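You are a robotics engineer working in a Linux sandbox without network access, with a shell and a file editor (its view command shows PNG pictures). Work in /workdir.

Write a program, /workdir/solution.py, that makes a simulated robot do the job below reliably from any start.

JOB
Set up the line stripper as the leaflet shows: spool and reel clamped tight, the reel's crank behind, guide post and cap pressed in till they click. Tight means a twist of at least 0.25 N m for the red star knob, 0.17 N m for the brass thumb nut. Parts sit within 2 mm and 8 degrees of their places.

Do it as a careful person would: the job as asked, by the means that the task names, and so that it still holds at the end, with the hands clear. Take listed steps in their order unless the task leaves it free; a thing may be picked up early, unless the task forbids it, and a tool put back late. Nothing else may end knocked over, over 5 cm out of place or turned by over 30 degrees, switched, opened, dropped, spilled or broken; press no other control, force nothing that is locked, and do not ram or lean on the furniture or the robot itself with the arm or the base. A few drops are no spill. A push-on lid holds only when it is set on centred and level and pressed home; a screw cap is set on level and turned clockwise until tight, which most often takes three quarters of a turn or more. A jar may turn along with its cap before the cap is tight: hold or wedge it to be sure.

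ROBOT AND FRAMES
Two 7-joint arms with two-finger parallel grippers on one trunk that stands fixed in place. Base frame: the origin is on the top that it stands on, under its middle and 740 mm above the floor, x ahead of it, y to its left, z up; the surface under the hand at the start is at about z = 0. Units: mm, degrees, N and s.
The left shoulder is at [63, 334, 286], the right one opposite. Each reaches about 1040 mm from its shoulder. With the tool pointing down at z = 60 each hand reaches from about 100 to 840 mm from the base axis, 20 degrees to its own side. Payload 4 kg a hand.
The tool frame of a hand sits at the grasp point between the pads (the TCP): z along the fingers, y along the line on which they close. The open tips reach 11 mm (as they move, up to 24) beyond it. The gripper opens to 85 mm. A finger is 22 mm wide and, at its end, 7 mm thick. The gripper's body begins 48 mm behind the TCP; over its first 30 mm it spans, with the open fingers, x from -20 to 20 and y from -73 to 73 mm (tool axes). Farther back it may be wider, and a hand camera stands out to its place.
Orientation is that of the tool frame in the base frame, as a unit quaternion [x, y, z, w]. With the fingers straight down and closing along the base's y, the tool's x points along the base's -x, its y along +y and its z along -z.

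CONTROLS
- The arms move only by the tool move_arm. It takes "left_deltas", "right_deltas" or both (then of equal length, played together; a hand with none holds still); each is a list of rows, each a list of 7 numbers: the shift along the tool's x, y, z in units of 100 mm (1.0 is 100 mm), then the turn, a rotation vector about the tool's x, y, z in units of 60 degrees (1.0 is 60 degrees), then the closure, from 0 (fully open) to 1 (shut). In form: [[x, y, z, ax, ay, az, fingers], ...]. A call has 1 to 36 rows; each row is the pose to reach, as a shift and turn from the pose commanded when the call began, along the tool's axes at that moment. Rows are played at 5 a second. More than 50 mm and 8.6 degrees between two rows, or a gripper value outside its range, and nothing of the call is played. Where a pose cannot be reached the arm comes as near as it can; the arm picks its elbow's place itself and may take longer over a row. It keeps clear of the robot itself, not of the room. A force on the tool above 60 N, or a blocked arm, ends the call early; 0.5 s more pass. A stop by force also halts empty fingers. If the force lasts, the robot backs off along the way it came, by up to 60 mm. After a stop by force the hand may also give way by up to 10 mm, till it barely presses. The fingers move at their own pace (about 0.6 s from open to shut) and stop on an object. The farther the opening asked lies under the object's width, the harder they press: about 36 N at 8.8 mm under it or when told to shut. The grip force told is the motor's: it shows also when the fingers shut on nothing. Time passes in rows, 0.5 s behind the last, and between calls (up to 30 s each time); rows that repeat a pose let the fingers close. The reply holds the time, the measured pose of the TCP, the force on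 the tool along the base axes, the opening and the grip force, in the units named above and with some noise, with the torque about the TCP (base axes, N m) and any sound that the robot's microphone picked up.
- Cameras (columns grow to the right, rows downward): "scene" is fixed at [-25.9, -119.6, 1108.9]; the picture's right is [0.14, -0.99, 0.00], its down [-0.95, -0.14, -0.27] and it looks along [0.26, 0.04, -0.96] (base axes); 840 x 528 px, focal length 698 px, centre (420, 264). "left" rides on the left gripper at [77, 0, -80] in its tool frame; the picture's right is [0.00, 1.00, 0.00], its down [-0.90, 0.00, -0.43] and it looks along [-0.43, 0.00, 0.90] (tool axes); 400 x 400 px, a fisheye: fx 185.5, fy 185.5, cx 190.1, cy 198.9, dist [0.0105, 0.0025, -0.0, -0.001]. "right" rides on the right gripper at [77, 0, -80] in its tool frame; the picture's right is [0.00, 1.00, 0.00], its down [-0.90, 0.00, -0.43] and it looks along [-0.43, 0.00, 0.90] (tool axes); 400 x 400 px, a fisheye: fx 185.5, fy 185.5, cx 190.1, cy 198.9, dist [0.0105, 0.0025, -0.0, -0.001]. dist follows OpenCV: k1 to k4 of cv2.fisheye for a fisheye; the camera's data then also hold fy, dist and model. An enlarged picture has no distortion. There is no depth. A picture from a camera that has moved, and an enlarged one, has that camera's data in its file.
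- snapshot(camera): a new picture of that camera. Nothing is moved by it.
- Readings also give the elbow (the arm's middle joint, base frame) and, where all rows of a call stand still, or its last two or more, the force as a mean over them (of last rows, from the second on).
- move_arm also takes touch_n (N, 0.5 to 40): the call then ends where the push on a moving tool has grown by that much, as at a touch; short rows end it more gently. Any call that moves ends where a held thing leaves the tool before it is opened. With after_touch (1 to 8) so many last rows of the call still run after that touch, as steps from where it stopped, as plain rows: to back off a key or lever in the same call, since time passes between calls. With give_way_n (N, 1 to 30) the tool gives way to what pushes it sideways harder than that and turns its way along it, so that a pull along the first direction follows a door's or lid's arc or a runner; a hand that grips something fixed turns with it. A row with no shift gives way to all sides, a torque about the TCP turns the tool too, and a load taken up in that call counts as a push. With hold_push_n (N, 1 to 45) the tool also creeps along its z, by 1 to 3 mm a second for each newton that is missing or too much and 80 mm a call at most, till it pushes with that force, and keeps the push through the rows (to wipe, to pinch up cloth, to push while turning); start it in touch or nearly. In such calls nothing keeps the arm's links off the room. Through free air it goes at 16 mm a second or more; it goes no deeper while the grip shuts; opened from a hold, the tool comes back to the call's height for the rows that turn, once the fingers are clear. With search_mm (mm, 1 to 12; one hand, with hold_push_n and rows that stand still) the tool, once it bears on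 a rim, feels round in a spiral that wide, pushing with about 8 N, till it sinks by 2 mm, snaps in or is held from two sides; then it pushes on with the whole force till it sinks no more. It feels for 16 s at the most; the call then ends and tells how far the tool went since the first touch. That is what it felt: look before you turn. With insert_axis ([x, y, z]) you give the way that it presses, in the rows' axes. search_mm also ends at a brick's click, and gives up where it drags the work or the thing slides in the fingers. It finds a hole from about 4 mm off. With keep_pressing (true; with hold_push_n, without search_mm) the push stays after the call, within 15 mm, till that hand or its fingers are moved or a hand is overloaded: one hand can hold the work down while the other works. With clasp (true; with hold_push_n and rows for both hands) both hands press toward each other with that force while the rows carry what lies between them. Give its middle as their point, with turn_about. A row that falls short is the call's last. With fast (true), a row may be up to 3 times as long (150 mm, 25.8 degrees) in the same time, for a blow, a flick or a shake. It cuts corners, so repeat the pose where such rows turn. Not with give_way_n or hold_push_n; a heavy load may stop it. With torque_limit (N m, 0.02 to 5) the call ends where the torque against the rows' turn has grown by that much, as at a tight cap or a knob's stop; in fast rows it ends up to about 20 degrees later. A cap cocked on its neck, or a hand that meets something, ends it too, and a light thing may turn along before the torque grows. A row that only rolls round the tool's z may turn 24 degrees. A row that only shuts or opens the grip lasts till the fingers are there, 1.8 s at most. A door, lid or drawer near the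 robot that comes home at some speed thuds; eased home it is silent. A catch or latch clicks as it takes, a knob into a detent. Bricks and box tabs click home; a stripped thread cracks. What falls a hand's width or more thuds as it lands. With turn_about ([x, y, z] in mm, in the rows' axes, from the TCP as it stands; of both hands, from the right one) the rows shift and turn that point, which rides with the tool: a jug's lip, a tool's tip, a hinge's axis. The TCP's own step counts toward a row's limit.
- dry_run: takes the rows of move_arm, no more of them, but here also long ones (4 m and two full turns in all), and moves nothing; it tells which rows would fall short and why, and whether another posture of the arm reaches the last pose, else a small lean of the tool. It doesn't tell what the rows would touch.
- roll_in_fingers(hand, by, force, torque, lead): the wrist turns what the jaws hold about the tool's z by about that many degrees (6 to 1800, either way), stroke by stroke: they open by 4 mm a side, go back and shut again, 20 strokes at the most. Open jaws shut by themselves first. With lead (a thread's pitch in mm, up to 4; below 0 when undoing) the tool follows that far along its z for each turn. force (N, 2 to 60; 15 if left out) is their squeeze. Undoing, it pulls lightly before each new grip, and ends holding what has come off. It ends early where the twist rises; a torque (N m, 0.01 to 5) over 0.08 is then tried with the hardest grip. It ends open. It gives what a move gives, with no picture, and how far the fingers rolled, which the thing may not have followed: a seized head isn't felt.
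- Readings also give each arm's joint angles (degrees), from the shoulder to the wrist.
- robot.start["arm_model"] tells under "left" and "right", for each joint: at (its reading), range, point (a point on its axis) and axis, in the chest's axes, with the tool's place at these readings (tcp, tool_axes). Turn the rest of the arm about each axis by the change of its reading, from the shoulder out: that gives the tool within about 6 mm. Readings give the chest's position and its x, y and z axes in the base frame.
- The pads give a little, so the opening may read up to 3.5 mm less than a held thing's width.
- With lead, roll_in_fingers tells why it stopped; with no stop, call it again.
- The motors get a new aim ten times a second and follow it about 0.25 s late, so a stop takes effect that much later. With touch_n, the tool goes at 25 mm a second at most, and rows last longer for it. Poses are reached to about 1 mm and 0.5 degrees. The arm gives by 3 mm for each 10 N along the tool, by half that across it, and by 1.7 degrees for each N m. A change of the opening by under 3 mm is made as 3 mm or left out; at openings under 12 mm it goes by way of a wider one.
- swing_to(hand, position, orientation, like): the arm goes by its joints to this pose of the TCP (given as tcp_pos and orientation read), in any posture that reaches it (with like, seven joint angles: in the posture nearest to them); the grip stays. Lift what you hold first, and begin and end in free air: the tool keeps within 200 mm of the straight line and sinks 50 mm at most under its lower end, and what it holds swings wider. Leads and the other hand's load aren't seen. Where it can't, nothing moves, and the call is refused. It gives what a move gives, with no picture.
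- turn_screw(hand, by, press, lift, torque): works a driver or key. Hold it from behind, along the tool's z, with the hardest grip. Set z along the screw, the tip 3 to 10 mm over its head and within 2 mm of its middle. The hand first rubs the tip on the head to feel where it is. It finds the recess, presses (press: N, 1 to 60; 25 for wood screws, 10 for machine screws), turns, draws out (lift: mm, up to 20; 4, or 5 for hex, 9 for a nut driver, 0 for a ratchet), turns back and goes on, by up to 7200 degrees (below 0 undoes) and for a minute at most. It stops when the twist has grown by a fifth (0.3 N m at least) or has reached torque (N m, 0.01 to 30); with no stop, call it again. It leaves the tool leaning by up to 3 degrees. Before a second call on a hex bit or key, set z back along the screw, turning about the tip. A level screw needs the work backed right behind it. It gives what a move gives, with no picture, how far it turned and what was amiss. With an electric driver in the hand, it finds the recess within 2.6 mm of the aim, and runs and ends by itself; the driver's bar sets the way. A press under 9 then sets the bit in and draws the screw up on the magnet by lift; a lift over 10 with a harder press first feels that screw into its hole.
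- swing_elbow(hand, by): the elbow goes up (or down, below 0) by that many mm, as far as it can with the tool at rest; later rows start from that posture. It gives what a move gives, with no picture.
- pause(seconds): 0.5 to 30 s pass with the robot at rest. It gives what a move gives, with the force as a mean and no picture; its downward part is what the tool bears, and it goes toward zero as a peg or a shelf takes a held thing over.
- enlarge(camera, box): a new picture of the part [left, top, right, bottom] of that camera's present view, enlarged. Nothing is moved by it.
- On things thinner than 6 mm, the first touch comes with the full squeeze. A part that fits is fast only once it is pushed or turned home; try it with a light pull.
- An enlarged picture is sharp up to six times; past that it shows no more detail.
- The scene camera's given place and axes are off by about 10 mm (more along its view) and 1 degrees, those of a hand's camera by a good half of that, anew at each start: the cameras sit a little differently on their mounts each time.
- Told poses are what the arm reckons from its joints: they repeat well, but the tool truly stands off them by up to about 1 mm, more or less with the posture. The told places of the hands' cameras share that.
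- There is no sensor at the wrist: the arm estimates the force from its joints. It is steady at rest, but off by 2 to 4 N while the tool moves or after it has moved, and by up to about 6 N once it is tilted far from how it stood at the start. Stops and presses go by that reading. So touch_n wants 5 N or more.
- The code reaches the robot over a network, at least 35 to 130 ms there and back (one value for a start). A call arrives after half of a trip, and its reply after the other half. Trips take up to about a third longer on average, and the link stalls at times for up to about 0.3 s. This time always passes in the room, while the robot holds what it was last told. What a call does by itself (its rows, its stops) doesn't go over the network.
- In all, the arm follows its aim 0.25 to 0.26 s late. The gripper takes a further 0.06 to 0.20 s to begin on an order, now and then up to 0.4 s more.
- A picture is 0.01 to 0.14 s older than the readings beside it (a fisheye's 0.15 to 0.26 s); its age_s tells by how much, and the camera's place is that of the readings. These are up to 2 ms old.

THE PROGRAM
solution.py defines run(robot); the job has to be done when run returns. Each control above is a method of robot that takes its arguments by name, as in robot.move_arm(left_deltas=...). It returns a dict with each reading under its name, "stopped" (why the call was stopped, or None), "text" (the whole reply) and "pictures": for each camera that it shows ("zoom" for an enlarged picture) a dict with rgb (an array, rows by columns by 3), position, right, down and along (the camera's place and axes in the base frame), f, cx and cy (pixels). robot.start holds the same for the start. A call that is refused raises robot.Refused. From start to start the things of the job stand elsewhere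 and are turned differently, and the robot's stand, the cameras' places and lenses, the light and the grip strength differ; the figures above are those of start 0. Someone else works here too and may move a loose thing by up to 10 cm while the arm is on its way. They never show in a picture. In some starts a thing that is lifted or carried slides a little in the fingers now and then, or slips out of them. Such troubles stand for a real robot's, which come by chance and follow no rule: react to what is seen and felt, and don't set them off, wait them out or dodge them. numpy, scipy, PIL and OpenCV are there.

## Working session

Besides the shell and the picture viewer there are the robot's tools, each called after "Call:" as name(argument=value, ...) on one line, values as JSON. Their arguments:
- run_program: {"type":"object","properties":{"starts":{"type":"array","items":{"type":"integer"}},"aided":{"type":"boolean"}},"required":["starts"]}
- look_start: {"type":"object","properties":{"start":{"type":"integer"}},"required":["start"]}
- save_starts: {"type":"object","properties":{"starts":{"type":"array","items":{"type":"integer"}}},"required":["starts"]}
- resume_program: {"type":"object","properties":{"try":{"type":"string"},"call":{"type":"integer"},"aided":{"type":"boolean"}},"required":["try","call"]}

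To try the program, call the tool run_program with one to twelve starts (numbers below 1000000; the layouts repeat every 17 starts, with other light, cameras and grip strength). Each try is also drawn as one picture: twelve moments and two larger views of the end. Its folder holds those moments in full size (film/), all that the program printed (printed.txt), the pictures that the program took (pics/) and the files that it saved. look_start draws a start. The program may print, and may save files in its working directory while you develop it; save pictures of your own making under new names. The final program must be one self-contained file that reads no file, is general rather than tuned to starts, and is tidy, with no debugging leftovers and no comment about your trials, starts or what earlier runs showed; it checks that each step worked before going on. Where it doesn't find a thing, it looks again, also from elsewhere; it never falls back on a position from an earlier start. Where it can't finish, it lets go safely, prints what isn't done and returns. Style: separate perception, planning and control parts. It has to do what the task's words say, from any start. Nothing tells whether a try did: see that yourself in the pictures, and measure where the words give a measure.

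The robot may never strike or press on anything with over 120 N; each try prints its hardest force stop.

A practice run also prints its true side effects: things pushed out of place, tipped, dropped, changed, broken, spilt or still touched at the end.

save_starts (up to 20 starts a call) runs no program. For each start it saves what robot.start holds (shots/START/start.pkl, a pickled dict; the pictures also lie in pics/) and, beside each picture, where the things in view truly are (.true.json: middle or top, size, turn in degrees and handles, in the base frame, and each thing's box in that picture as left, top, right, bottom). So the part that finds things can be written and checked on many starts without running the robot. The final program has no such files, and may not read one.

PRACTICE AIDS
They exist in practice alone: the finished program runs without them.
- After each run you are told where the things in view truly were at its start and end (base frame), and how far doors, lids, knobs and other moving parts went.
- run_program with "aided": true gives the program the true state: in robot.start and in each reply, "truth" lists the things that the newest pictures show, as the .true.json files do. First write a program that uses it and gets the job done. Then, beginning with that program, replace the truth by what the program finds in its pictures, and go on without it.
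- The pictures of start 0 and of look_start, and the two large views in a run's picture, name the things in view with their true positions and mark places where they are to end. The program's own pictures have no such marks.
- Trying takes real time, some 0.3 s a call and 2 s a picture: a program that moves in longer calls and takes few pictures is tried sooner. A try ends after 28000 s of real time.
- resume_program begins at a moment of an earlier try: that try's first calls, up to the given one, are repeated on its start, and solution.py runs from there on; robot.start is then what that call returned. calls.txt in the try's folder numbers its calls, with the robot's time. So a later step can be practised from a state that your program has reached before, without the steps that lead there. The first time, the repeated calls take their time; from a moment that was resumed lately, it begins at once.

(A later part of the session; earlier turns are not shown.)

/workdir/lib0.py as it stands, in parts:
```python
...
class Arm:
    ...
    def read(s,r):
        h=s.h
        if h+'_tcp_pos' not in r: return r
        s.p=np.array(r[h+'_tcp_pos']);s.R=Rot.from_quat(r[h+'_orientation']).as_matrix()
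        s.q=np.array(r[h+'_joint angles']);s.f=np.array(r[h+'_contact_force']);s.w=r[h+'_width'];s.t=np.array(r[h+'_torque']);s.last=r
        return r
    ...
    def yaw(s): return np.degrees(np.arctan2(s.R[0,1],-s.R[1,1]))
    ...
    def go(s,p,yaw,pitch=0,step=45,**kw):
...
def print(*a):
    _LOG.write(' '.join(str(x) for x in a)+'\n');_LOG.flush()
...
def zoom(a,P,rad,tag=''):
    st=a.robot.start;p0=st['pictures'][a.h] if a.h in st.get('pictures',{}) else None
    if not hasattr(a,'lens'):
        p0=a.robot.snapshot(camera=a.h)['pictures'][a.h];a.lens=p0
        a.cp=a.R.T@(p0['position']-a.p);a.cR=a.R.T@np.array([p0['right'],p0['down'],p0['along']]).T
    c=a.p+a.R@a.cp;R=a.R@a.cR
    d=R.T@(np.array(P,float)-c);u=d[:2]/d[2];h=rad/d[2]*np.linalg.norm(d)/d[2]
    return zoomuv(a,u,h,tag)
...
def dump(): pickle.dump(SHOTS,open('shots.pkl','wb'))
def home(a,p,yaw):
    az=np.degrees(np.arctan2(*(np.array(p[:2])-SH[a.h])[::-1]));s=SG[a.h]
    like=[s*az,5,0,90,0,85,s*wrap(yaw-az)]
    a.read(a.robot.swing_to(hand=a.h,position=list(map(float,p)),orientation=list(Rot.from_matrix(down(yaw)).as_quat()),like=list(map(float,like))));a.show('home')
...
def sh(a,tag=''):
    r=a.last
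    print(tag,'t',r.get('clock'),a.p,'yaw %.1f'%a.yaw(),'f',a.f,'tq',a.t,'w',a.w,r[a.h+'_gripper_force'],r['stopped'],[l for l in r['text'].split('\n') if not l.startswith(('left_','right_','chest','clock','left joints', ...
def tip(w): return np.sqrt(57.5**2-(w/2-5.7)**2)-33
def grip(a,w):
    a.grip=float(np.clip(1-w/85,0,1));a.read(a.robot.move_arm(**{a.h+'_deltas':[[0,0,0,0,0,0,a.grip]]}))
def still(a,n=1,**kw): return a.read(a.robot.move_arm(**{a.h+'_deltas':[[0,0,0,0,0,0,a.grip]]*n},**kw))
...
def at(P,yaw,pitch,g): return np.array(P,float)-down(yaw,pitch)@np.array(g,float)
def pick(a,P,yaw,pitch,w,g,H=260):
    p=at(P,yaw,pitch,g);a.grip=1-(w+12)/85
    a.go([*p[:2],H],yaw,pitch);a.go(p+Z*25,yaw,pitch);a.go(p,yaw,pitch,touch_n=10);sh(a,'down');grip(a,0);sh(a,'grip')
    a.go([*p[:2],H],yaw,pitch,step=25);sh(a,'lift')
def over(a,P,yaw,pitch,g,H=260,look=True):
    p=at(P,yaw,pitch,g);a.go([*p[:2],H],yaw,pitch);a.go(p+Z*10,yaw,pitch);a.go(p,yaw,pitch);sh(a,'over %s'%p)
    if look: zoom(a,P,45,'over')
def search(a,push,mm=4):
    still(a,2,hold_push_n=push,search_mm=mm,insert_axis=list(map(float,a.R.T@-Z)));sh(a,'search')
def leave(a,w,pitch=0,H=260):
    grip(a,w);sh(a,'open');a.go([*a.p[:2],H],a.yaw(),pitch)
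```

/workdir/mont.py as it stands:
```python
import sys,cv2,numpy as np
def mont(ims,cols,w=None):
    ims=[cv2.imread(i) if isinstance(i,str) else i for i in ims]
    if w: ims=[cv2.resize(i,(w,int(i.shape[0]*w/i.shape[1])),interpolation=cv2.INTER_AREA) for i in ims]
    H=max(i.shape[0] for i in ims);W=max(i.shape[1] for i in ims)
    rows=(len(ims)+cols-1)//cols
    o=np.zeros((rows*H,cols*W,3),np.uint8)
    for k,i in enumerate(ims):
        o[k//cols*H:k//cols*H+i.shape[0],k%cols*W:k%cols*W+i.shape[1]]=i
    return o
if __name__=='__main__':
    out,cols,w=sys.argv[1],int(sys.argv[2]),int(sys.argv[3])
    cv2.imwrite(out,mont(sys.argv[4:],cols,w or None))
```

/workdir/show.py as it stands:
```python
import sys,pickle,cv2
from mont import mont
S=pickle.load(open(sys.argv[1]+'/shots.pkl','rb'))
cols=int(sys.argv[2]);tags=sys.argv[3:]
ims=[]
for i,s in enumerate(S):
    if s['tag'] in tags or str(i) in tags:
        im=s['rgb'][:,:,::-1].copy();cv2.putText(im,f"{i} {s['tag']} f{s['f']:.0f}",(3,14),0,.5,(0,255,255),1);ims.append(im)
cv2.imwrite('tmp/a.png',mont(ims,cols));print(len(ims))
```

View /workdir/tmp/a.png

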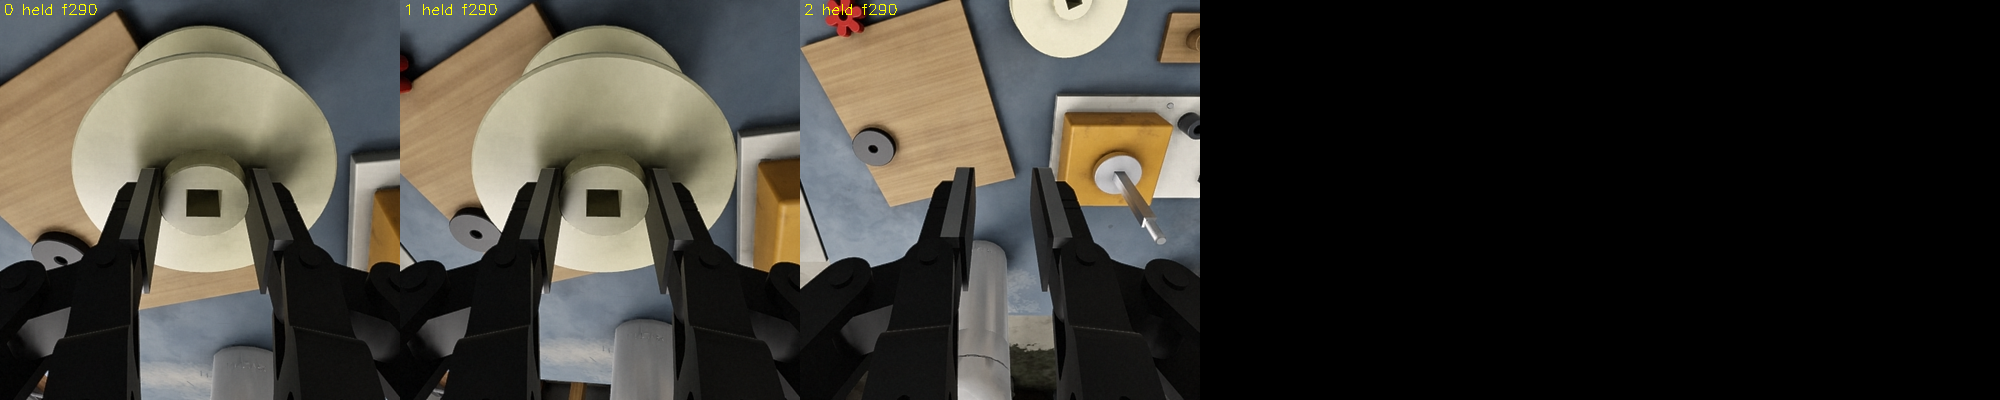

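```bash
cd /workdir; sed -i "s/,r\['stopped'\],\[l for l in r\['text'\].split('\\\\n') if not l.startswith(('left_','right_','chest','clock','left joints'/,[l[:90] for l in r['text'].split('\\\\n') if not l.startswith(('left_','right_','chest','clock','left joints'/" lib0.py; cat >> lib0.py <<'EOF'
def tr(a,name):
    r=a.robot.snapshot(camera=a.h);t=[(t['centre'],t['yaw'],t['tilt']) for t in r['truth'] if name in t['name']];print('truth',name,t);return t
def roll(a,deg,step=24,lead=0,**kw):
    n=int(np.ceil(abs(deg)/step))
    return a.read(a.robot.move_arm(**{a.h+'_deltas':[[0,0,lead*deg*k/n/360/100,0,0,deg*k/n/60,a.grip] for k in range(1,n+1)]},**kw))
EOF
cat > t.py <<'EOF'
def run(robot):
    L,R=Arm(robot,'left'),Arm(robot,'right')
    try:
        g=[0,0,tip(33)-10+80]
        pick(L,[485,240,0],108,0,36,g,290);print(L.last['stopped'])
        over(L,[285,155,174],90,0,g,290)
        L.go(at([285,155,69],90,0,g),90,0,touch_n=8);sh(L,'slide %s'%at([285,155,70],0,0,g))
        if L.p[2]>175: search(L,10)
        zoom(L,L.p+L.R@[0,0,20],70,'held');leave(L,48)
        g=[0,0,tip(56)-3.5]
        pick(L,[292,468,15],90,0,56,g);over(L,[285,155,179],90,0,g);search(L,10);leave(L,70)
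        g=[0,0,tip(40)-4]
        pick(L,[457,471,12],107,0,40,g);over(L,[285,155,186],120,0,g)
        L.go(at([285,155,172],120,0,g),120,0,step=1,touch_n=6);sh(L,'touch');tr(L,'knob')
        for k in range(6):
            roll(L,300,lead=1.5,torque_limit=.2);sh(L,'stroke');tr(L,'knob')
            if L.last['stopped']: break
            grip(L,52);roll(L,-300);grip(L,0)
        for k in range(2):
            for j in range(10):
                roll(L,30,step=3,lead=1.5,torque_limit=.12);sh(L,'fine')
                if L.last['stopped']: break
            if L.last['stopped']: break
            grip(L,52);roll(L,-300);grip(L,0);sh(L,'regrip')
        tr(L,'knob');zoom(L,L.p+L.R@g,45,'held')
    finally: dump()
EOF
cat lib0.py t.py > solution.py
```

```text
(no output)
```

Call:
resume_program(try="007_start2", call=26, aided=true)

```text
start 2: the program ran to its end; ended at 179 s after 68 calls; force stops 0; side effects: strip knob is still touched; picture: runs/008_start2/film.png
truly, at the start (base frame, mm): silver drive plate middle [232.0, 308.0, 15.0], turned -18.0 degrees; cream take-up spool middle [412.0, 307.0, 48.0], turned -13.0 degrees; black clamp disc middle [292.0, 468.0, 15.0], turned -21.0 degrees; brass guide roller middle [418.0, -214.0, 10.0], turned 42.0 degrees; small braid reel middle [568.0, -356.0, 59.0], turned 123.0 degrees; black foot clamp middle [429.0, -317.0, 15.0], turned -91.0 degrees; black foot clamp middle [428.0, -413.0, 15.0], turned -91.0 degrees; red star knob middle [457.0, 471.0, 10.0], turned 47.0 degrees; steel guide post middle [435.0, 70.0, 65.0], turned -90.0 degrees; blue roller cap middle [406.0, -160.0, 8.0], turned -58.0 degrees; brass thumb nut middle [320.0, -245.0, 7.0], turned -13.0 degrees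; brass thumb nut middle [313.0, -93.0, 19.0], turned -124.0 degrees; leaflet middle [588.0, -22.0, 133.0], turned -93.0 degrees; parts board middle [435.0, 0.0, 15.0], turned -90.0 degrees; parts board middle [470.0, -366.0, 8.0], turned -91.0 degrees
truly, at the end (base frame, mm): silver drive plate middle [285.0, 155.0, 65.0], turned 0.0 degrees; cream take-up spool middle [432.0, 181.0, 40.0], turned 73.0 degrees; black clamp disc middle [285.0, 155.0, 154.0], turned -22.0 degrees; brass guide roller middle [418.0, -214.0, 10.0], turned 42.0 degrees; small braid reel middle [568.0, -356.0, 59.0], turned 123.0 degrees; black foot clamp middle [429.0, -317.0, 15.0], turned -91.0 degrees; black foot clamp middle [428.0, -413.0, 15.0], turned -91.0 degrees; red star knob middle [285.0, 155.0, 172.0], turned -40.0 degrees; steel guide post middle [435.0, 70.0, 65.0], turned -90.0 degrees; blue roller cap middle [406.0, -160.0, 8.0], turned -58.0 degrees; brass thumb nut middle [320.0, -245.0, 7.0], turned -13.0 degrees; brass thumb nut middle [313.0, -93.0, 19.0], turned -124.0 degrees; parts board middle [435.0, 0.0, 15.0], turned -90.0 degrees; parts board middle [331.0, 405.0, 5.0], turned -74.0 degrees; leaflet middle [588.0, -22.0, 133.0], turned -93.0 degrees; parts board middle [470.0, -366.0, 8.0], turned -91.0 degrees
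```

```bash
cd /workdir; d=$(ls -d runs/* | tail -1); echo $d; cut -c1-220 $d/log.txt | grep -v '^\(down\|grip\|open\|lift\)'; wc -l $d/calls.txt
```

```text
runs/008_start2
None
over [285.   155.   267.48] t 50.6 [285.1 155.1 267.8] yaw 89.8 f [ 0.  -1.4 -0.6] tq [ 0.04 -0.05  0.  ] w 0.0 31.3 []
slide [285.   155.   163.48] t 54.6 [285.2 154.9 195.2] yaw 89.8 f [ 0.1 -1.5  1.5] tq [ 0.18 -0.06 -0.22] w 0.0 31.4 ['stopped in row 3 (left hand): the force on the tool changed by as much as was asked; the c']
search t 71.6 [289.6 153.  195.1] yaw 89.8 f [-1.   4.1  7.2] tq [-0.04 -0.23 -0.06] w 0.0 31.2 ['the left tool went since the first touch: [4.8, -2.0, 0.0]']
over [285.  155.  195.5] t 89.5 [285.1 154.9 195.5] yaw 89.8 f [ 0.1  0.2 -0.8] tq [-0.31 -0.19 -0.22] w 55.9 38.8 []
search t 98.0 [284.7 155.3 170.8] yaw 89.8 f [-0.6  0.1 -0.2] tq [ 0.06 -0.26  0.06] w 55.9 39.0 ['the left tool went since the first touch: [-0.6, -0.2, -0.1]', 'stopped in row 2 (left hand): it sank and bears again, or
over [285.   155.   204.69] t 113.2 [285.2 154.5 205. ] yaw 120.3 f [ 0.9 -1.4  0.7] tq [0.21 0.   0.09] w 41.2 38.7 []
touch t 115.0 [285.5 154.7 202.5] yaw 120.3 f [ 1.3 -0.7  1.1] tq [ 0.02  0.09 -0.09] w 41.2 38.5 ['stopped in row 6 (left hand): the force on the tool changed by as much as was asked; the c']
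truth knob [([285.0, 154.0, 181.0], 61.0, 15)]
stroke t 120.0 [285.7 155.  202.4] yaw 179.8 f [0.8 0.3 3.4] tq [0.32 0.19 0.04] w 41.2 39.2 []
truth knob [([286.0, 154.0, 181.0], 121.0, 15)]
stroke t 132.5 [285.4 155.2 200.4] yaw 179.7 f [-3.1  2.4  0.4] tq [-0.04 -0.25 -0.21] w 39.6 39.5 []
truth knob [([285.0, 155.0, 176.0], 179.0, 0)]
stroke t 144.5 [285.5 155.2 199.1] yaw 179.8 f [1.2 0.5 0.6] tq [ 0.32 -0.28 -0.09] w 39.6 39.3 []
truth knob [([285.0, 155.0, 174.0], -121.0, 0)]
stroke t 157.3 [285.6 155.3 198. ] yaw 179.9 f [2.8 0.6 2.3] tq [ 0.13 -0.13 -0.17] w 39.6 38.4 []
truth knob [([285.0, 155.0, 173.0], -61.0, 0)]
stroke t 169.3 [285.3 155.3 196.9] yaw 179.9 f [2.3 1.1 0. ] tq [ 0.35  0.05 -0.11] w 39.6 39.3 []
truth knob [([285.0, 155.0, 172.0], -1.0, 0)]
stroke t 178.1 [284.9 154.3 196.7] yaw 83.9 f [ 1.7 -0.4  1.1] tq [-0.01  0.08 -0.22] w 39.6 38.5 ['stopped in row 3 (left hand): the torque grew by the amount asked; the commanded pose is n']
truth knob [([285.0, 155.0, 172.0], -37.0, 0)]
fine t 179.2 [284.9 154.3 196.7] yaw 81.0 f [ 1.4 -0.2  0.2] tq [ 0.13  0.09 -0.15] w 39.6 38.9 ['stopped in row 3 (left hand): the torque grew by the amount asked; the commanded pose is n']
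truth knob [([285.0, 155.0, 172.0], -40.0, 0)]
94 runs/008_start2/calls.txt
```

```bash
cd /workdir; head -5 runs/008_start2/log.txt | cut -c1-200; sed -n 27,37p runs/008_start2/calls.txt | tr '\n' ';'; ls runs/008_start2/film; cat > t.py <<'EOF'
def run(robot):
    L,R=Arm(robot,'left'),Arm(robot,'right')
    try:
        sh(L,'start')
        for k in range(4):
            zoom(L,L.p+L.R@[0,0,20],35,'held');L.read(robot.pause(seconds=1));sh(L,'wait')
        for k in range(5):
            L.go(L.p+[-20,-8,0],L.yaw(),step=10);sh(L,'mv');zoom(L,L.p+L.R@[0,0,20],35,'held')
            if L.w<20: break
    finally: dump()
EOF
cat lib0.py t.py > solution.py
```

```text
down t 42.9 [485.  239.7  93.9] yaw 108.0 f [ 0.1 -1.9  0. ] tq [ 0.   -0.26 -0.2 ] w 48.0 0.1 []
grip t 44.3 [485.  239.6  94.1] yaw 108.0 f [ 0.2 -1.9  0. ] tq [-0.01 -0.26 -0.19] w 0.0 31.2 []
lift t 47.2 [485.3 240.  288.6] yaw 108.0 f [ 0.   0.  -0.2] tq [-0.29 -0.09 -0.08] w 0.0 31.4 []
None
over [285.   155.   267.48] t 50.6 [285.1 155.1 267.8] yaw 89.8 f [ 0.  -1.4 -0.6] tq [ 0.04 -0.05  0.  ] w 0.0 31.3 []
27 39.9 s move_arm;28 41.3 s move_arm;29 42.9 s move_arm;30 44.3 s move_arm;31 47.2 s move_arm;32 48.9 s move_arm;33 49.8 s move_arm;34 50.6 s move_arm;35 50.7 s snapshot;36 50.8 s enlarge;37 54.6 s move_arm;00_31s.png
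01_43s.png
02_49s.png
03_72s.png
04_83s.png
05_89s.png
06_104s.png
07_109s.png
08_128s.png
09_151s.png
10_163s.png
11_179s.png
```

Call:
resume_program(try="008_start2", call=31, aided=true)

```text
start 2: the program ran to its end; ended at 55 s after 11 calls; force stops 0; side effects: none; picture: runs/009_start2/film.png
truly, at the start (base frame, mm): silver drive plate middle [232.0, 308.0, 15.0], turned -18.0 degrees; cream take-up spool middle [412.0, 307.0, 48.0], turned -13.0 degrees; black clamp disc middle [292.0, 468.0, 15.0], turned -21.0 degrees; brass guide roller middle [418.0, -214.0, 10.0], turned 42.0 degrees; small braid reel middle [568.0, -356.0, 59.0], turned 123.0 degrees; black foot clamp middle [429.0, -317.0, 15.0], turned -91.0 degrees; black foot clamp middle [428.0, -413.0, 15.0], turned -91.0 degrees; red star knob middle [457.0, 471.0, 10.0], turned 47.0 degrees; steel guide post middle [435.0, 70.0, 65.0], turned -90.0 degrees; blue roller cap middle [406.0, -160.0, 8.0], turned -58.0 degrees; brass thumb nut middle [320.0, -245.0, 7.0], turned -13.0 degrees; brass thumb nut middle [313.0, -93.0, 19.0], turned -124.0 degrees; leaflet middle [588.0, -22.0, 133.0], turned -93.0 degrees; parts board middle [435.0, 0.0, 15.0], turned -90.0 degrees; parts board middle [470.0, -366.0, 8.0], turned -91.0 degrees
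truly, at the end (base frame, mm): silver drive plate middle [285.0, 155.0, 65.0], turned 0.0 degrees; cream take-up spool middle [432.0, 181.0, 40.0], turned 73.0 degrees; black clamp disc middle [292.0, 468.0, 15.0], turned -21.0 degrees; brass guide roller middle [418.0, -214.0, 10.0], turned 42.0 degrees; small braid reel middle [568.0, -356.0, 59.0], turned 123.0 degrees; black foot clamp middle [429.0, -317.0, 15.0], turned -91.0 degrees; black foot clamp middle [428.0, -413.0, 15.0], turned -91.0 degrees; red star knob middle [457.0, 471.0, 10.0], turned 47.0 degrees; steel guide post middle [435.0, 70.0, 65.0], turned -90.0 degrees; blue roller cap middle [406.0, -160.0, 8.0], turned -58.0 degrees; brass thumb nut middle [320.0, -245.0, 7.0], turned -13.0 degrees; brass thumb nut middle [313.0, -93.0, 19.0], turned -124.0 degrees; leaflet middle [588.0, -22.0, 133.0], turned -93.0 degrees; parts board middle [331.0, 404.0, 5.0], turned -74.0 degrees; parts board middle [435.0, 0.0, 15.0], turned -90.0 degrees; parts board middle [470.0, -366.0, 8.0], turned -91.0 degrees
```

```bash
cd /workdir; d=$(ls -d runs/* | tail -1); echo $d; cut -c1-220 $d/log.txt; wc -l $d/calls.txt; python3 show.py $d 5 0 3 4 6 8
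```

```text
runs/009_start2
start t 47.2 [485.4 240.1 288.6] yaw 108.0 f [ 0.   0.  -0.2] tq [-0.29 -0.09 -0.08] w 0.0 30.7 []
wait t 48.9 [485.  240.3 289.1] yaw 108.0 f [ 0.  -0.1 -0.2] tq [-0.15 -0.06 -0.12] w 0.0 30.9 []
wait t 50.6 [485.  240.3 289.1] yaw 108.0 f [ 0.  -0.1 -0.2] tq [-0.16 -0.06 -0.1 ] w 0.0 31.4 []
wait t 52.2 [485.  240.3 289.1] yaw 108.0 f [ 0.1 -0.1 -0.2] tq [-0.16 -0.05 -0.1 ] w 0.0 31.8 []
wait t 53.9 [485.  240.3 289.1] yaw 108.0 f [ 0.  -0.1 -0.2] tq [-0.18 -0.05 -0.11] w 0.0 31.2 []
mv t 55.0 [464.6 231.7 288.7] yaw 107.8 f [ 1.1 -1.3 -0.5] tq [ 0.31  0.   -0.15] w 0.0 31.4 []
42 runs/009_start2/calls.txt
3
```

View /workdir/tmp/a.png

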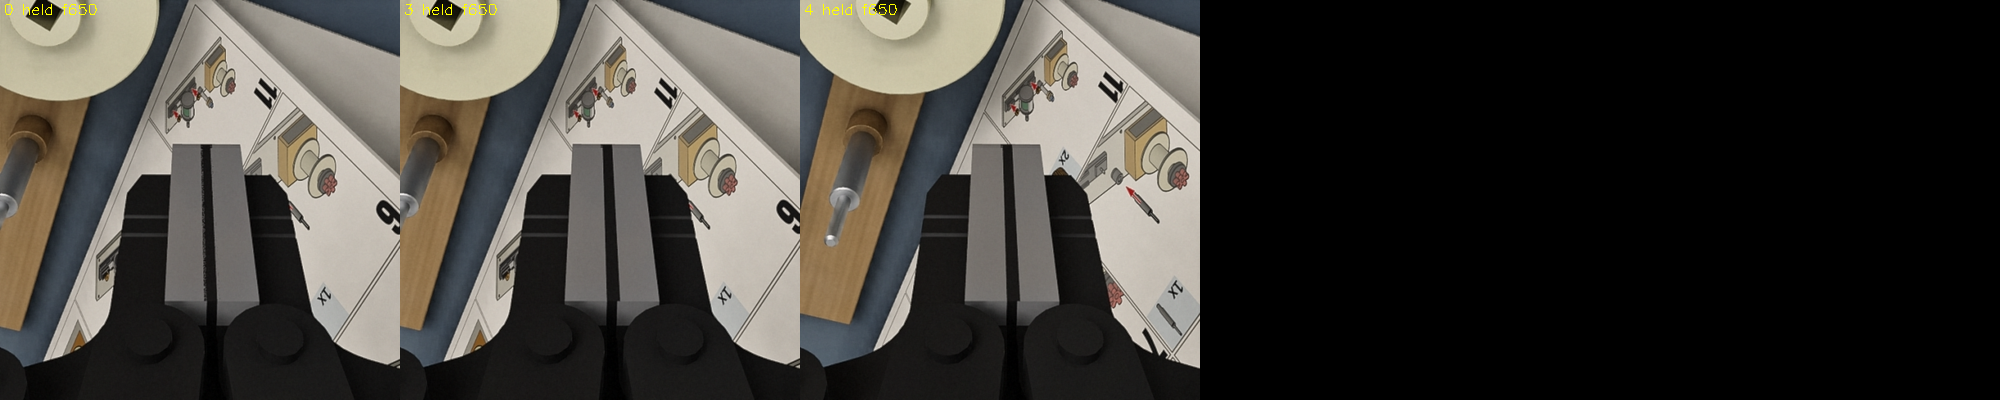

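```bash
cd /workdir; cat > t.py <<'EOF'
def run(robot):
    L,R=Arm(robot,'left'),Arm(robot,'right')
    try:
        g=[0,0,tip(33)-10+80]
        pick(L,[432,181,0],73,0,36,g,290)
        if L.w<20: return
        over(L,[285,155,174],90,0,g,290)
        if L.w<20: return
        L.go(at([285,155,69],90,0,g),90,0,touch_n=8);sh(L,'slide %s'%at([285,155,70],0,0,g))
        if L.p[2]>175: search(L,10)
        zoom(L,L.p+L.R@[0,0,20],70,'held');leave(L,48)
        g=[0,0,tip(56)-3.5]
        pick(L,[292,468,15],90,0,56,g);over(L,[285,155,179],90,0,g);L.go(at([285,155,154],90,0,g),90,0,touch_n=8);sh(L,'slide');leave(L,70)
        g=[0,0,tip(40)-4]
        pick(L,[457,471,12],107,0,40,g);over(L,[370,420,24],107,0,g,80,False);leave(L,56,0,100);t=tr(L,'knob')[0]
        pick(L,t[0],t[1]%60+60,0,40,g,100);L.go([370,420,260],120)
        over(L,[285,155,184],120,0,g)
        L.go(at([285,155,172],120,0,g),120,0,step=1,touch_n=6);sh(L,'touch');tr(L,'knob')
        for k in range(6):
            roll(L,300,lead=1.5);sh(L,'stroke');t=tr(L,'knob')
            grip(L,52);roll(L,-300);sh(L,'back');grip(L,0)
            if t[0][0][2]<171: break
    finally: dump()
EOF
cat lib0.py t.py > solution.py
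```

```text
(no output)
```

Call:
resume_program(try="009_start2", call=31, aided=true)

```text
start 2: the program ran to its end; ended at 194 s after 79 calls; force stops 0; side effects: strip knob is still touched; picture: runs/010_start2/film.png
truly, at the start (base frame, mm): silver drive plate middle [232.0, 308.0, 15.0], turned -18.0 degrees; cream take-up spool middle [412.0, 307.0, 48.0], turned -13.0 degrees; black clamp disc middle [292.0, 468.0, 15.0], turned -21.0 degrees; brass guide roller middle [418.0, -214.0, 10.0], turned 42.0 degrees; small braid reel middle [568.0, -356.0, 59.0], turned 123.0 degrees; black foot clamp middle [429.0, -317.0, 15.0], turned -91.0 degrees; black foot clamp middle [428.0, -413.0, 15.0], turned -91.0 degrees; red star knob middle [457.0, 471.0, 10.0], turned 47.0 degrees; steel guide post middle [435.0, 70.0, 65.0], turned -90.0 degrees; blue roller cap middle [406.0, -160.0, 8.0], turned -58.0 degrees; brass thumb nut middle [320.0, -245.0, 7.0], turned -13.0 degrees; brass thumb nut middle [313.0, -93.0, 19.0], turned -124.0 degrees; leaflet middle [588.0, -22.0, 133.0], turned -93.0 degrees; parts board middle [435.0, 0.0, 15.0], turned -90.0 degrees; parts board middle [470.0, -366.0, 8.0], turned -91.0 degrees
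truly, at the end (base frame, mm): cream take-up spool middle [285.0, 155.0, 110.0], turned 91.0 degrees; black clamp disc middle [286.0, 155.0, 155.0], turned -17.0 degrees; brass guide roller middle [418.0, -214.0, 10.0], turned 42.0 degrees; small braid reel middle [568.0, -356.0, 59.0], turned 123.0 degrees; black foot clamp middle [429.0, -317.0, 15.0], turned -91.0 degrees; black foot clamp middle [428.0, -413.0, 15.0], turned -91.0 degrees; red star knob middle [285.0, 155.0, 169.0], turned 59.0 degrees; steel guide post middle [435.0, 70.0, 65.0], turned -90.0 degrees; blue roller cap middle [406.0, -160.0, 8.0], turned -58.0 degrees; brass thumb nut middle [320.0, -245.0, 7.0], turned -13.0 degrees; brass thumb nut middle [313.0, -93.0, 19.0], turned -124.0 degrees; parts board middle [435.0, 0.0, 15.0], turned -90.0 degrees; parts board middle [331.0, 405.0, 5.0], turned -74.0 degrees; leaflet middle [588.0, -22.0, 133.0], turned -93.0 degrees; parts board middle [470.0, -366.0, 8.0], turned -91.0 degrees
```

```bash
cd /workdir; d=$(ls -d runs/* | tail -1); echo $d; cut -c1-150 $d/log.txt | grep -v '^\(down\|open\|lift\)'; wc -l $d/calls.txt; tail -5 $d/calls.txt
```

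```text
runs/010_start2
grip t 53.7 [431.9 181.3  93.5] yaw 73.1 f [-0.8 -0.7  1.6] tq [-0.03 -0.32 -0.13] w 34.0 38.7 []
over [285.   155.   267.48] t 59.8 [284.5 154.  267.6] yaw 89.8 f [ 0.7 -1.9 -0.4] tq [ 0.18  0.06 -0.23] w 34.0 38.5 []
slide [285.   155.   163.48] t 64.7 [285.3 155.4 163.6] yaw 90.3 f [-0.7 -1.   0.6] tq [ 0.29  0.1  -0.12] w 34.0 38.9 []
grip t 75.1 [291.8 468.9  32.3] yaw 89.9 f [ 0.5 -0.5  1.3] tq [-0.07 -0.05 -0.03] w 55.9 38.5 []
over [285.  155.  195.5] t 83.1 [284.8 155.3 195.3] yaw 90.0 f [ 0.5  0.8 -0.3] tq [-0.14  0.06 -0.02] w 55.6 37.3 []
slide t 85.0 [285.6 154.8 172.9] yaw 89.9 f [-0.2 -0.7  0.4] tq [-0.09 -0.12  0.01] w 55.6 37.5 ['stopped in row 1 (left hand): the force on the tool 
grip t 94.3 [458.4 471.6  32.7] yaw 106.9 f [ 0.7 -0.8  4.2] tq [ 0.11 -0.05 -0.09] w 41.2 38.3 []
over [370.   420.    42.69] t 100.1 [370.3 420.2  42.6] yaw 107.4 f [ 0.2 -0.9 -0.1] tq [ 0.15 -0.08 -0.22] w 40.0 34.1 []
truth knob [([370.0, 420.0, 18.0], 47.0, 0)]
grip t 107.7 [370.5 419.7  36.2] yaw 107.1 f [ 0.8 -0.3  0.8] tq [-0.12  0.21 -0.21] w 39.6 38.3 []
over [285.   155.   202.69] t 115.6 [285.3 155.  203.2] yaw 120.1 f [ 0.3 -0.3 -0.2] tq [ 0.05 -0.14 -0.15] w 39.6 38.4 []
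touch t 118.6 [285.1 154.8 195.4] yaw 120.1 f [ 0.3 -0.3 -0.3] tq [-0.02  0.05 -0.31] w 39.6 38.9 ['stopped in row 11 (left hand): the force on the to
truth knob [([285.0, 155.0, 177.0], 60.0, 0)]
stroke t 123.5 [285.2 155.2 193.8] yaw 180.0 f [-1.7  0.4  0.2] tq [-0.29 -0.55 -0.27] w 39.6 39.2 []
truth knob [([285.0, 155.0, 176.0], 120.0, 0)]
back t 129.4 [284.7 155.2 194.5] yaw 120.3 f [-0.4 -0.6  0.5] tq [ 0.07 -0.28  0.08] w 52.4 0.0 []
stroke t 135.7 [284.7 155.3 193. ] yaw 179.9 f [ 0.5  0.5 -0.3] tq [-0.07 -0.1   0.06] w 39.6 38.7 []
truth knob [([285.0, 155.0, 174.0], 180.0, 0)]
back t 142.2 [284.9 156.1 192.7] yaw 119.9 f [ 1.3 -1.3 -0.8] tq [ 0.04 -0.04 -0.08] w 52.4 0.1 []
stroke t 148.7 [283.7 155.2 191.7] yaw 179.7 f [-1.9 -4.4  1.6] tq [ 0.36 -0.07 -0.06] w 39.6 38.6 []
truth knob [([285.0, 155.0, 173.0], -121.0, 0)]
back t 154.7 [284.5 156.  191.1] yaw 120.3 f [ 1.5 -1.2  0.4] tq [-0.03  0.12  0.02] w 52.4 0.0 []
stroke t 160.9 [283.6 155.2 189.7] yaw 179.8 f [-4.5 -3.8  1.8] tq [ 0.22 -0.16  0.1 ] w 39.6 38.6 []
truth knob [([285.0, 155.0, 172.0], -61.0, 0)]
back t 167.2 [285.2 155.7 190.4] yaw 120.5 f [ 1.8  0.3 -1.1] tq [ 0.1   0.06 -0.17] w 52.4 0.0 []
stroke t 173.6 [284.1 155.3 189.2] yaw 179.8 f [-2.  -4.3  0. ] tq [-0.11  0.21  0.06] w 39.6 37.9 []
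truth knob [([285.0, 155.0, 171.0], -1.0, 0)]
back t 179.9 [284.6 155.5 188.9] yaw 120.3 f [-1.1 -0.3 -0.1] tq [-0.1  -0.19 -0.01] w 52.4 0.2 []
stroke t 186.2 [284.1 155.2 187.3] yaw 179.8 f [ 0.7 -3.7 -0.3] tq [ 0.32 -0.09  0.05] w 39.6 38.6 []
truth knob [([285.0, 155.0, 169.0], 59.0, 0)]
back t 191.9 [284.3 156.  188.3] yaw 120.3 f [ 0.7 -0.4 -0.2] tq [-0.04  0.07 -0.13] w 52.4 0.1 []
110 runs/010_start2/calls.txt
106 186.2 s move_arm
107 186.3 s snapshot
108 187.3 s move_arm
109 191.9 s move_arm
110 193.6 s move_arm
```

```bash
cd /workdir; cat > t.py <<'EOF'
def run(robot):
    L,R=Arm(robot,'left'),Arm(robot,'right')
    try:
        roll(L,240,lead=1.5);sh(L,'stroke');grip(L,52);roll(L,-240);grip(L,0);sh(L,'regrip')
        tot=0
        while tot<260:
            d=20 if tot<80 else 8
            roll(L,d,step=4,lead=1.5);tot+=d;t0=L.t[2];hd=L.last.get('heard');L.read(robot.pause(seconds=.5))
            r=robot.snapshot(camera='left');t=[(t['centre'][2],t['yaw']) for t in r['truth'] if 'knob' in t['name'] or 'spool' in t['name']]
            print(tot,'yaw %.1f'%L.yaw(),t0,L.t[2],L.w,t,hd)
            if abs(L.t[2])>1.5 or hd: break
        leave(L,56)
        g=[0,0,tip(16)+72-22]
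        pick(L,[435,70,12],90,0,16,g,200);zoom(L,L.p+L.R@[0,0,25],60,'held');over(L,[330,50,38],0,0,g,200)
        L.go(at([330,50,15],0,0,g),0,0,step=3,touch_n=6);sh(L,'touch');tr(L,'post')
        for f in (10,20,30,40):
            still(L,6,hold_push_n=f);sh(L,'push %d'%f);h=L.last.get('heard');tr(L,'post')
            if h: break
        leave(L,30);L.go([380,330,300],0)
    finally: dump()
EOF
cat lib0.py t.py > solution.py
```

```text
(no output)
```

Call:
resume_program(try="010_start2", call=110, aided=true)

```text
start 2: the program ran to its end; ended at 302 s after 111 calls; force stops 0; side effects: none; picture: runs/011_start2/film.png
truly, at the start (base frame, mm): silver drive plate middle [232.0, 308.0, 15.0], turned -18.0 degrees; cream take-up spool middle [412.0, 307.0, 48.0], turned -13.0 degrees; black clamp disc middle [292.0, 468.0, 15.0], turned -21.0 degrees; brass guide roller middle [418.0, -214.0, 10.0], turned 42.0 degrees; small braid reel middle [568.0, -356.0, 59.0], turned 123.0 degrees; black foot clamp middle [429.0, -317.0, 15.0], turned -91.0 degrees; black foot clamp middle [428.0, -413.0, 15.0], turned -91.0 degrees; red star knob middle [457.0, 471.0, 10.0], turned 47.0 degrees; steel guide post middle [435.0, 70.0, 65.0], turned -90.0 degrees; blue roller cap middle [406.0, -160.0, 8.0], turned -58.0 degrees; brass thumb nut middle [320.0, -245.0, 7.0], turned -13.0 degrees; brass thumb nut middle [313.0, -93.0, 19.0], turned -124.0 degrees; leaflet middle [588.0, -22.0, 133.0], turned -93.0 degrees; parts board middle [435.0, 0.0, 15.0], turned -90.0 degrees; parts board middle [470.0, -366.0, 8.0], turned -91.0 degrees
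truly, at the end (base frame, mm): cream take-up spool middle [285.0, 155.0, 110.0], turned 94.0 degrees; black clamp disc middle [285.0, 155.0, 155.0], turned -22.0 degrees; brass guide roller middle [418.0, -214.0, 10.0], turned 42.0 degrees; small braid reel middle [568.0, -356.0, 59.0], turned 123.0 degrees; black foot clamp middle [429.0, -317.0, 15.0], turned -91.0 degrees; black foot clamp middle [428.0, -413.0, 15.0], turned -91.0 degrees; red star knob middle [285.0, 155.0, 168.0], turned 36.0 degrees; steel guide post middle [330.0, 50.0, 71.0], turned 179.0 degrees; blue roller cap middle [406.0, -160.0, 8.0], turned -58.0 degrees; brass thumb nut middle [320.0, -245.0, 7.0], turned -13.0 degrees; brass thumb nut middle [313.0, -93.0, 19.0], turned -124.0 degrees; parts board middle [331.0, 404.0, 5.0], turned -74.0 degrees; parts board middle [470.0, -366.0, 8.0], turned -91.0 degrees; rinse bottle middle [413.0, 690.0, 52.0], turned -90.0 degrees; parts board middle [435.0, 0.0, 15.0], turned -90.0 degrees; washer tin middle [341.0, 680.0, 21.0], turned -90.0 degrees
```

```bash
cd /workdir; d=$(ls -d runs/* | tail -1); echo $d; cut -c1-190 $d/log.txt | grep -v '^\(down\|open\|lift\)'; wc -l $d/calls.txt
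```

```text
runs/011_start2
stroke t 197.3 [284.7 154.7 185. ] yaw -119.9 f [-2.3 -0.5 -1.3] tq [-0.01 -0.69 -0.13] w 39.6 38.5 []
regrip t 205.1 [284.4 155.8 184.5] yaw 120.3 f [-2.2 -2.3  0.7] tq [ 0.12 -0.11 -0.23] w 39.6 38.7 []
20 yaw 100.0 -0.12 0.17 39.6 [(110.0, 94.0), (168.0, 160.0)] None
40 yaw 80.0 -0.06 -0.08 39.6 [(110.0, 94.0), (168.0, 140.0)] None
60 yaw 60.3 -0.05 -0.02 39.6 [(110.0, 94.0), (168.0, 120.0)] None
80 yaw 40.2 0.01 0.06 39.6 [(110.0, 94.0), (168.0, 100.0)] None
88 yaw 32.2 -0.04 -0.07 39.6 [(110.0, 94.0), (168.0, 92.0)] None
96 yaw 24.2 -0.15 -0.09 39.6 [(110.0, 94.0), (168.0, 84.0)] None
104 yaw 15.9 0.16 0.04 39.6 [(110.0, 94.0), (168.0, 76.0)] None
112 yaw 8.1 0.33 -0.03 39.6 [(110.0, 94.0), (168.0, 68.0)] None
120 yaw 0.5 0.02 0.16 39.6 [(110.0, 94.0), (168.0, 61.0)] None
128 yaw -6.8 0.81 0.48 39.6 [(110.0, 94.0), (168.0, 54.0)] None
136 yaw -14.8 0.87 0.44 40.0 [(110.0, 94.0), (168.0, 47.0)] None
144 yaw -22.6 0.83 0.89 40.4 [(110.0, 94.0), (168.0, 40.0)] None
152 yaw -31.3 0.67 0.42 42.0 [(110.0, 94.0), (168.0, 40.0)] None
160 yaw -38.9 0.62 0.17 42.8 [(110.0, 94.0), (168.0, 39.0)] None
168 yaw -47.5 0.61 -0.04 43.6 [(110.0, 94.0), (168.0, 39.0)] None
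176 yaw -55.7 0.26 -0.35 43.6 [(110.0, 94.0), (168.0, 39.0)] None
184 yaw -64.3 -0.14 -0.48 42.8 [(110.0, 94.0), (168.0, 39.0)] None
192 yaw -72.3 -0.03 -0.11 41.2 [(110.0, 94.0), (168.0, 39.0)] None
200 yaw -80.0 -0.43 -0.16 39.6 [(110.0, 94.0), (168.0, 39.0)] None
208 yaw -86.2 1.18 1.02 40.4 [(110.0, 94.0), (168.0, 37.0)] None
216 yaw -95.1 0.56 0.5 42.0 [(110.0, 94.0), (168.0, 37.0)] None
224 yaw -102.7 0.76 0.41 43.2 [(110.0, 94.0), (168.0, 36.0)] None
232 yaw -110.9 0.5 0.19 43.9 [(110.0, 94.0), (168.0, 36.0)] None
240 yaw -119.7 0.28 0.22 43.6 [(110.0, 94.0), (168.0, 36.0)] None
248 yaw -128.2 -0.04 -0.48 42.4 [(110.0, 94.0), (168.0, 36.0)] None
256 yaw -136.2 -0.22 -0.72 41.2 [(110.0, 94.0), (168.0, 36.0)] None
264 yaw -143.4 0.31 -0.07 39.6 [(110.0, 94.0), (168.0, 36.0)] None
grip t 280.4 [435.5  69.8  87.1] yaw 90.2 f [ 0.  -1.4  0.5] tq [ 0.05  0.14 -0.12] w 16.1 39.0 []
over [330.    50.   112.45] t 286.8 [329.5  50.  112.1] yaw 0.0 f [-0.4 -0.7 -1.7] tq [-0.03 -0.2  -0.04] w 16.1 39.0 []
touch t 289.1 [329.5  49.7  94.2] yaw 0.1 f [0.5 0.1 0.3] tq [-0.02 -0.03  0.11] w 16.1 38.7 ['stopped in row 8 (left hand): the force on the tool changed by as much as was asked; the c']
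truth post [([330.0, 50.0, 72.0], 180.0, 1)]
push 10 t 291.0 [330.2  49.3  94. ] yaw -0.0 f [-0.6  0.1  9.8] tq [-0.02  0.05  0.02] w 16.1 38.4 []
truth post [([330.0, 50.0, 72.0], 180.0, 0)]
push 20 t 292.9 [330.7  49.4  93.8] yaw 0.0 f [-1.4  1.1 19.1] tq [ 0.12  0.17 -0.02] w 16.1 39.4 []
truth post [([330.0, 50.0, 72.0], 180.0, 0)]
push 30 t 294.7 [331.5  49.4  83.4] yaw 0.1 f [ 0.3  2.6 21.8] tq [0.15 0.06 0.01] w 16.1 39.0 []
truth post [([331.0, 50.0, 72.0], 179.0, 1)]
push 40 t 296.6 [331.4  49.9  75.3] yaw 0.1 f [-2.5  5.9 40.4] tq [ 0.09  0.32 -0.06] w 16.1 38.9 ['heard: snap']
truth post [([330.0, 50.0, 71.0], 179.0, 0)]
221 runs/011_start2/calls.txt
```

```bash
cd /workdir
cat > t.py <<'EOF'
def run(robot):
    L,R=Arm(robot,'left'),Arm(robot,'right')
    try:
        L.go([330,450,330],170-360);home(R,[380,-330,380],150);a=R
        g=[0,0,tip(7)+72+1]
        pick(a,[435,70,12],120,0,12,g,180);zoom(a,a.p+a.R@[0,0,45],50,'held');over(a,[330,50,39],90,0,g,180)
        a.go(at([330,50,15],90,0,g),90,0,step=3,touch_n=6);sh(a,'touch');tr(a,'post')
        for f in (20,30,40):
            still(a,6,hold_push_n=f);sh(a,'push %d'%f);h=a.last.get('heard');tr(a,'post')
            if h: break
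        leave(a,30,0,180)
        g=[0,0,tip(30)-6]
        pick(a,[418,-214,10],90,0,30,g,180);over(a,[330,50,136],90,0,g,180);a.go(at([330,50,98],90,0,g),90,0,touch_n=6);sh(a,'touch');leave(a,42,0,180);tr(a,'guide roller')
        g=[0,0,tip(18)-4]
        pick(a,[406,-160,7.5],90,0,18,g,180);over(a,[330,50,134],90,0,g,180);a.go(at([330,50,115],90,0,g),90,0,step=3,touch_n=6);sh(a,'touch');tr(a,'cap')
        grip(a,30);a.go([330,50,158],90);grip(a,0);a.go([330,50,145],90,step=2,touch_n=6);sh(a,'touch')
        for f in (10,20,30,40):
            still(a,6,hold_push_n=f);sh(a,'push %d'%f);h=a.last.get('heard');tr(a,'cap')
            if h: break
        a.go([330,50,200],90)
        g=[0,0,tip(26)+95-9];P=np.array([568,-356,10.])-17*np.array([-np.sin(np.radians(123)),np.cos(np.radians(123)),0])
        pick(a,P,33,0,30,g,200);zoom(a,a.p+a.R@[0,0,55],80,'held');over(a,[260,-105,32],180,0,g,200);zoom(a,a.p+a.R@[0,0,55],80,'held')
        a.go(at([260,-105,20],180,0,g),180,0,step=2,touch_n=6);sh(a,'touch');tr(a,'reel');leave(a,40,0,200);tr(a,'reel')
        g=[0,0,tip(22)-3.5]
        pick(a,[429,-317,15],-91,0,22,g,200);over(a,[260,-187,55],-90,0,g,200);a.go(at([260,-187,31],-90,0,g),-90,0,step=3,touch_n=6);sh(a,'touch');tr(a,'foot');leave(a,32,0,200)
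        g=[0,0,tip(25)-3]
        pick(a,[320,-245,7],-90,0,25,g,150);over(a,[260,-187,57],-45,0,g,150);a.go(at([260,-187,45],-45,0,g),-45,0,step=1,touch_n=6);sh(a,'touch');tr(a,'nut')
        for k in range(3):
            for j in range(6): roll(a,15,lead=1);sh(a,'r')
            grip(a,31);roll(a,-90);grip(a,0);tr(a,'nut')
        for j in range(8): roll(a,-15,lead=1);sh(a,'r')
    finally: dump()
EOF
cat lib0.py t.py > solution.py
```

```text
(no output)
```

Call:
run_program(starts=[2], aided=true)

```text
start 2: the program ran to its end; ended at 168 s after 133 calls; force stops 0; side effects: strip nut0 is still touched; picture: runs/012_start2/film.png
truly, at the start (base frame, mm): silver drive plate middle [232.0, 308.0, 15.0], turned -18.0 degrees; cream take-up spool middle [412.0, 307.0, 48.0], turned -13.0 degrees; black clamp disc middle [292.0, 468.0, 15.0], turned -21.0 degrees; brass guide roller middle [418.0, -214.0, 10.0], turned 42.0 degrees; small braid reel middle [568.0, -356.0, 59.0], turned 123.0 degrees; black foot clamp middle [429.0, -317.0, 15.0], turned -91.0 degrees; black foot clamp middle [428.0, -413.0, 15.0], turned -91.0 degrees; red star knob middle [457.0, 471.0, 10.0], turned 47.0 degrees; steel guide post middle [435.0, 70.0, 65.0], turned -90.0 degrees; blue roller cap middle [406.0, -160.0, 8.0], turned -58.0 degrees; brass thumb nut middle [320.0, -245.0, 7.0], turned -13.0 degrees; brass thumb nut middle [313.0, -93.0, 19.0], turned -124.0 degrees; leaflet middle [588.0, -22.0, 133.0], turned -93.0 degrees; parts board middle [435.0, 0.0, 15.0], turned -90.0 degrees; parts board middle [470.0, -366.0, 8.0], turned -91.0 degrees
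truly, at the end (base frame, mm): silver drive plate middle [232.0, 308.0, 15.0], turned -18.0 degrees; cream take-up spool middle [412.0, 307.0, 48.0], turned -13.0 degrees; black clamp disc middle [292.0, 468.0, 15.0], turned -21.0 degrees; brass guide roller middle [330.0, 50.0, 101.0], turned 42.0 degrees; small braid reel middle [277.0, -105.0, 71.0], turned -90.0 degrees; black foot clamp middle [370.0, -334.0, 15.0], turned -92.0 degrees; black foot clamp middle [428.0, -413.0, 15.0], turned -91.0 degrees; red star knob middle [457.0, 471.0, 10.0], turned 47.0 degrees; steel guide post middle [330.0, 50.0, 71.0], turned -122.0 degrees; blue roller cap middle [330.0, 50.0, 120.0], turned -58.0 degrees; brass thumb nut middle [260.0, -187.0, 51.0], turned -118.0 degrees; brass thumb nut middle [313.0, -93.0, 19.0], turned -124.0 degrees; parts board middle [435.0, 0.0, 15.0], turned -90.0 degrees; parts board middle [470.0, -366.0, 8.0], turned -91.0 degrees; parts board middle [331.0, 404.0, 5.0], turned -74.0 degrees; leaflet middle [588.0, -22.0, 133.0], turned -93.0 degrees
```

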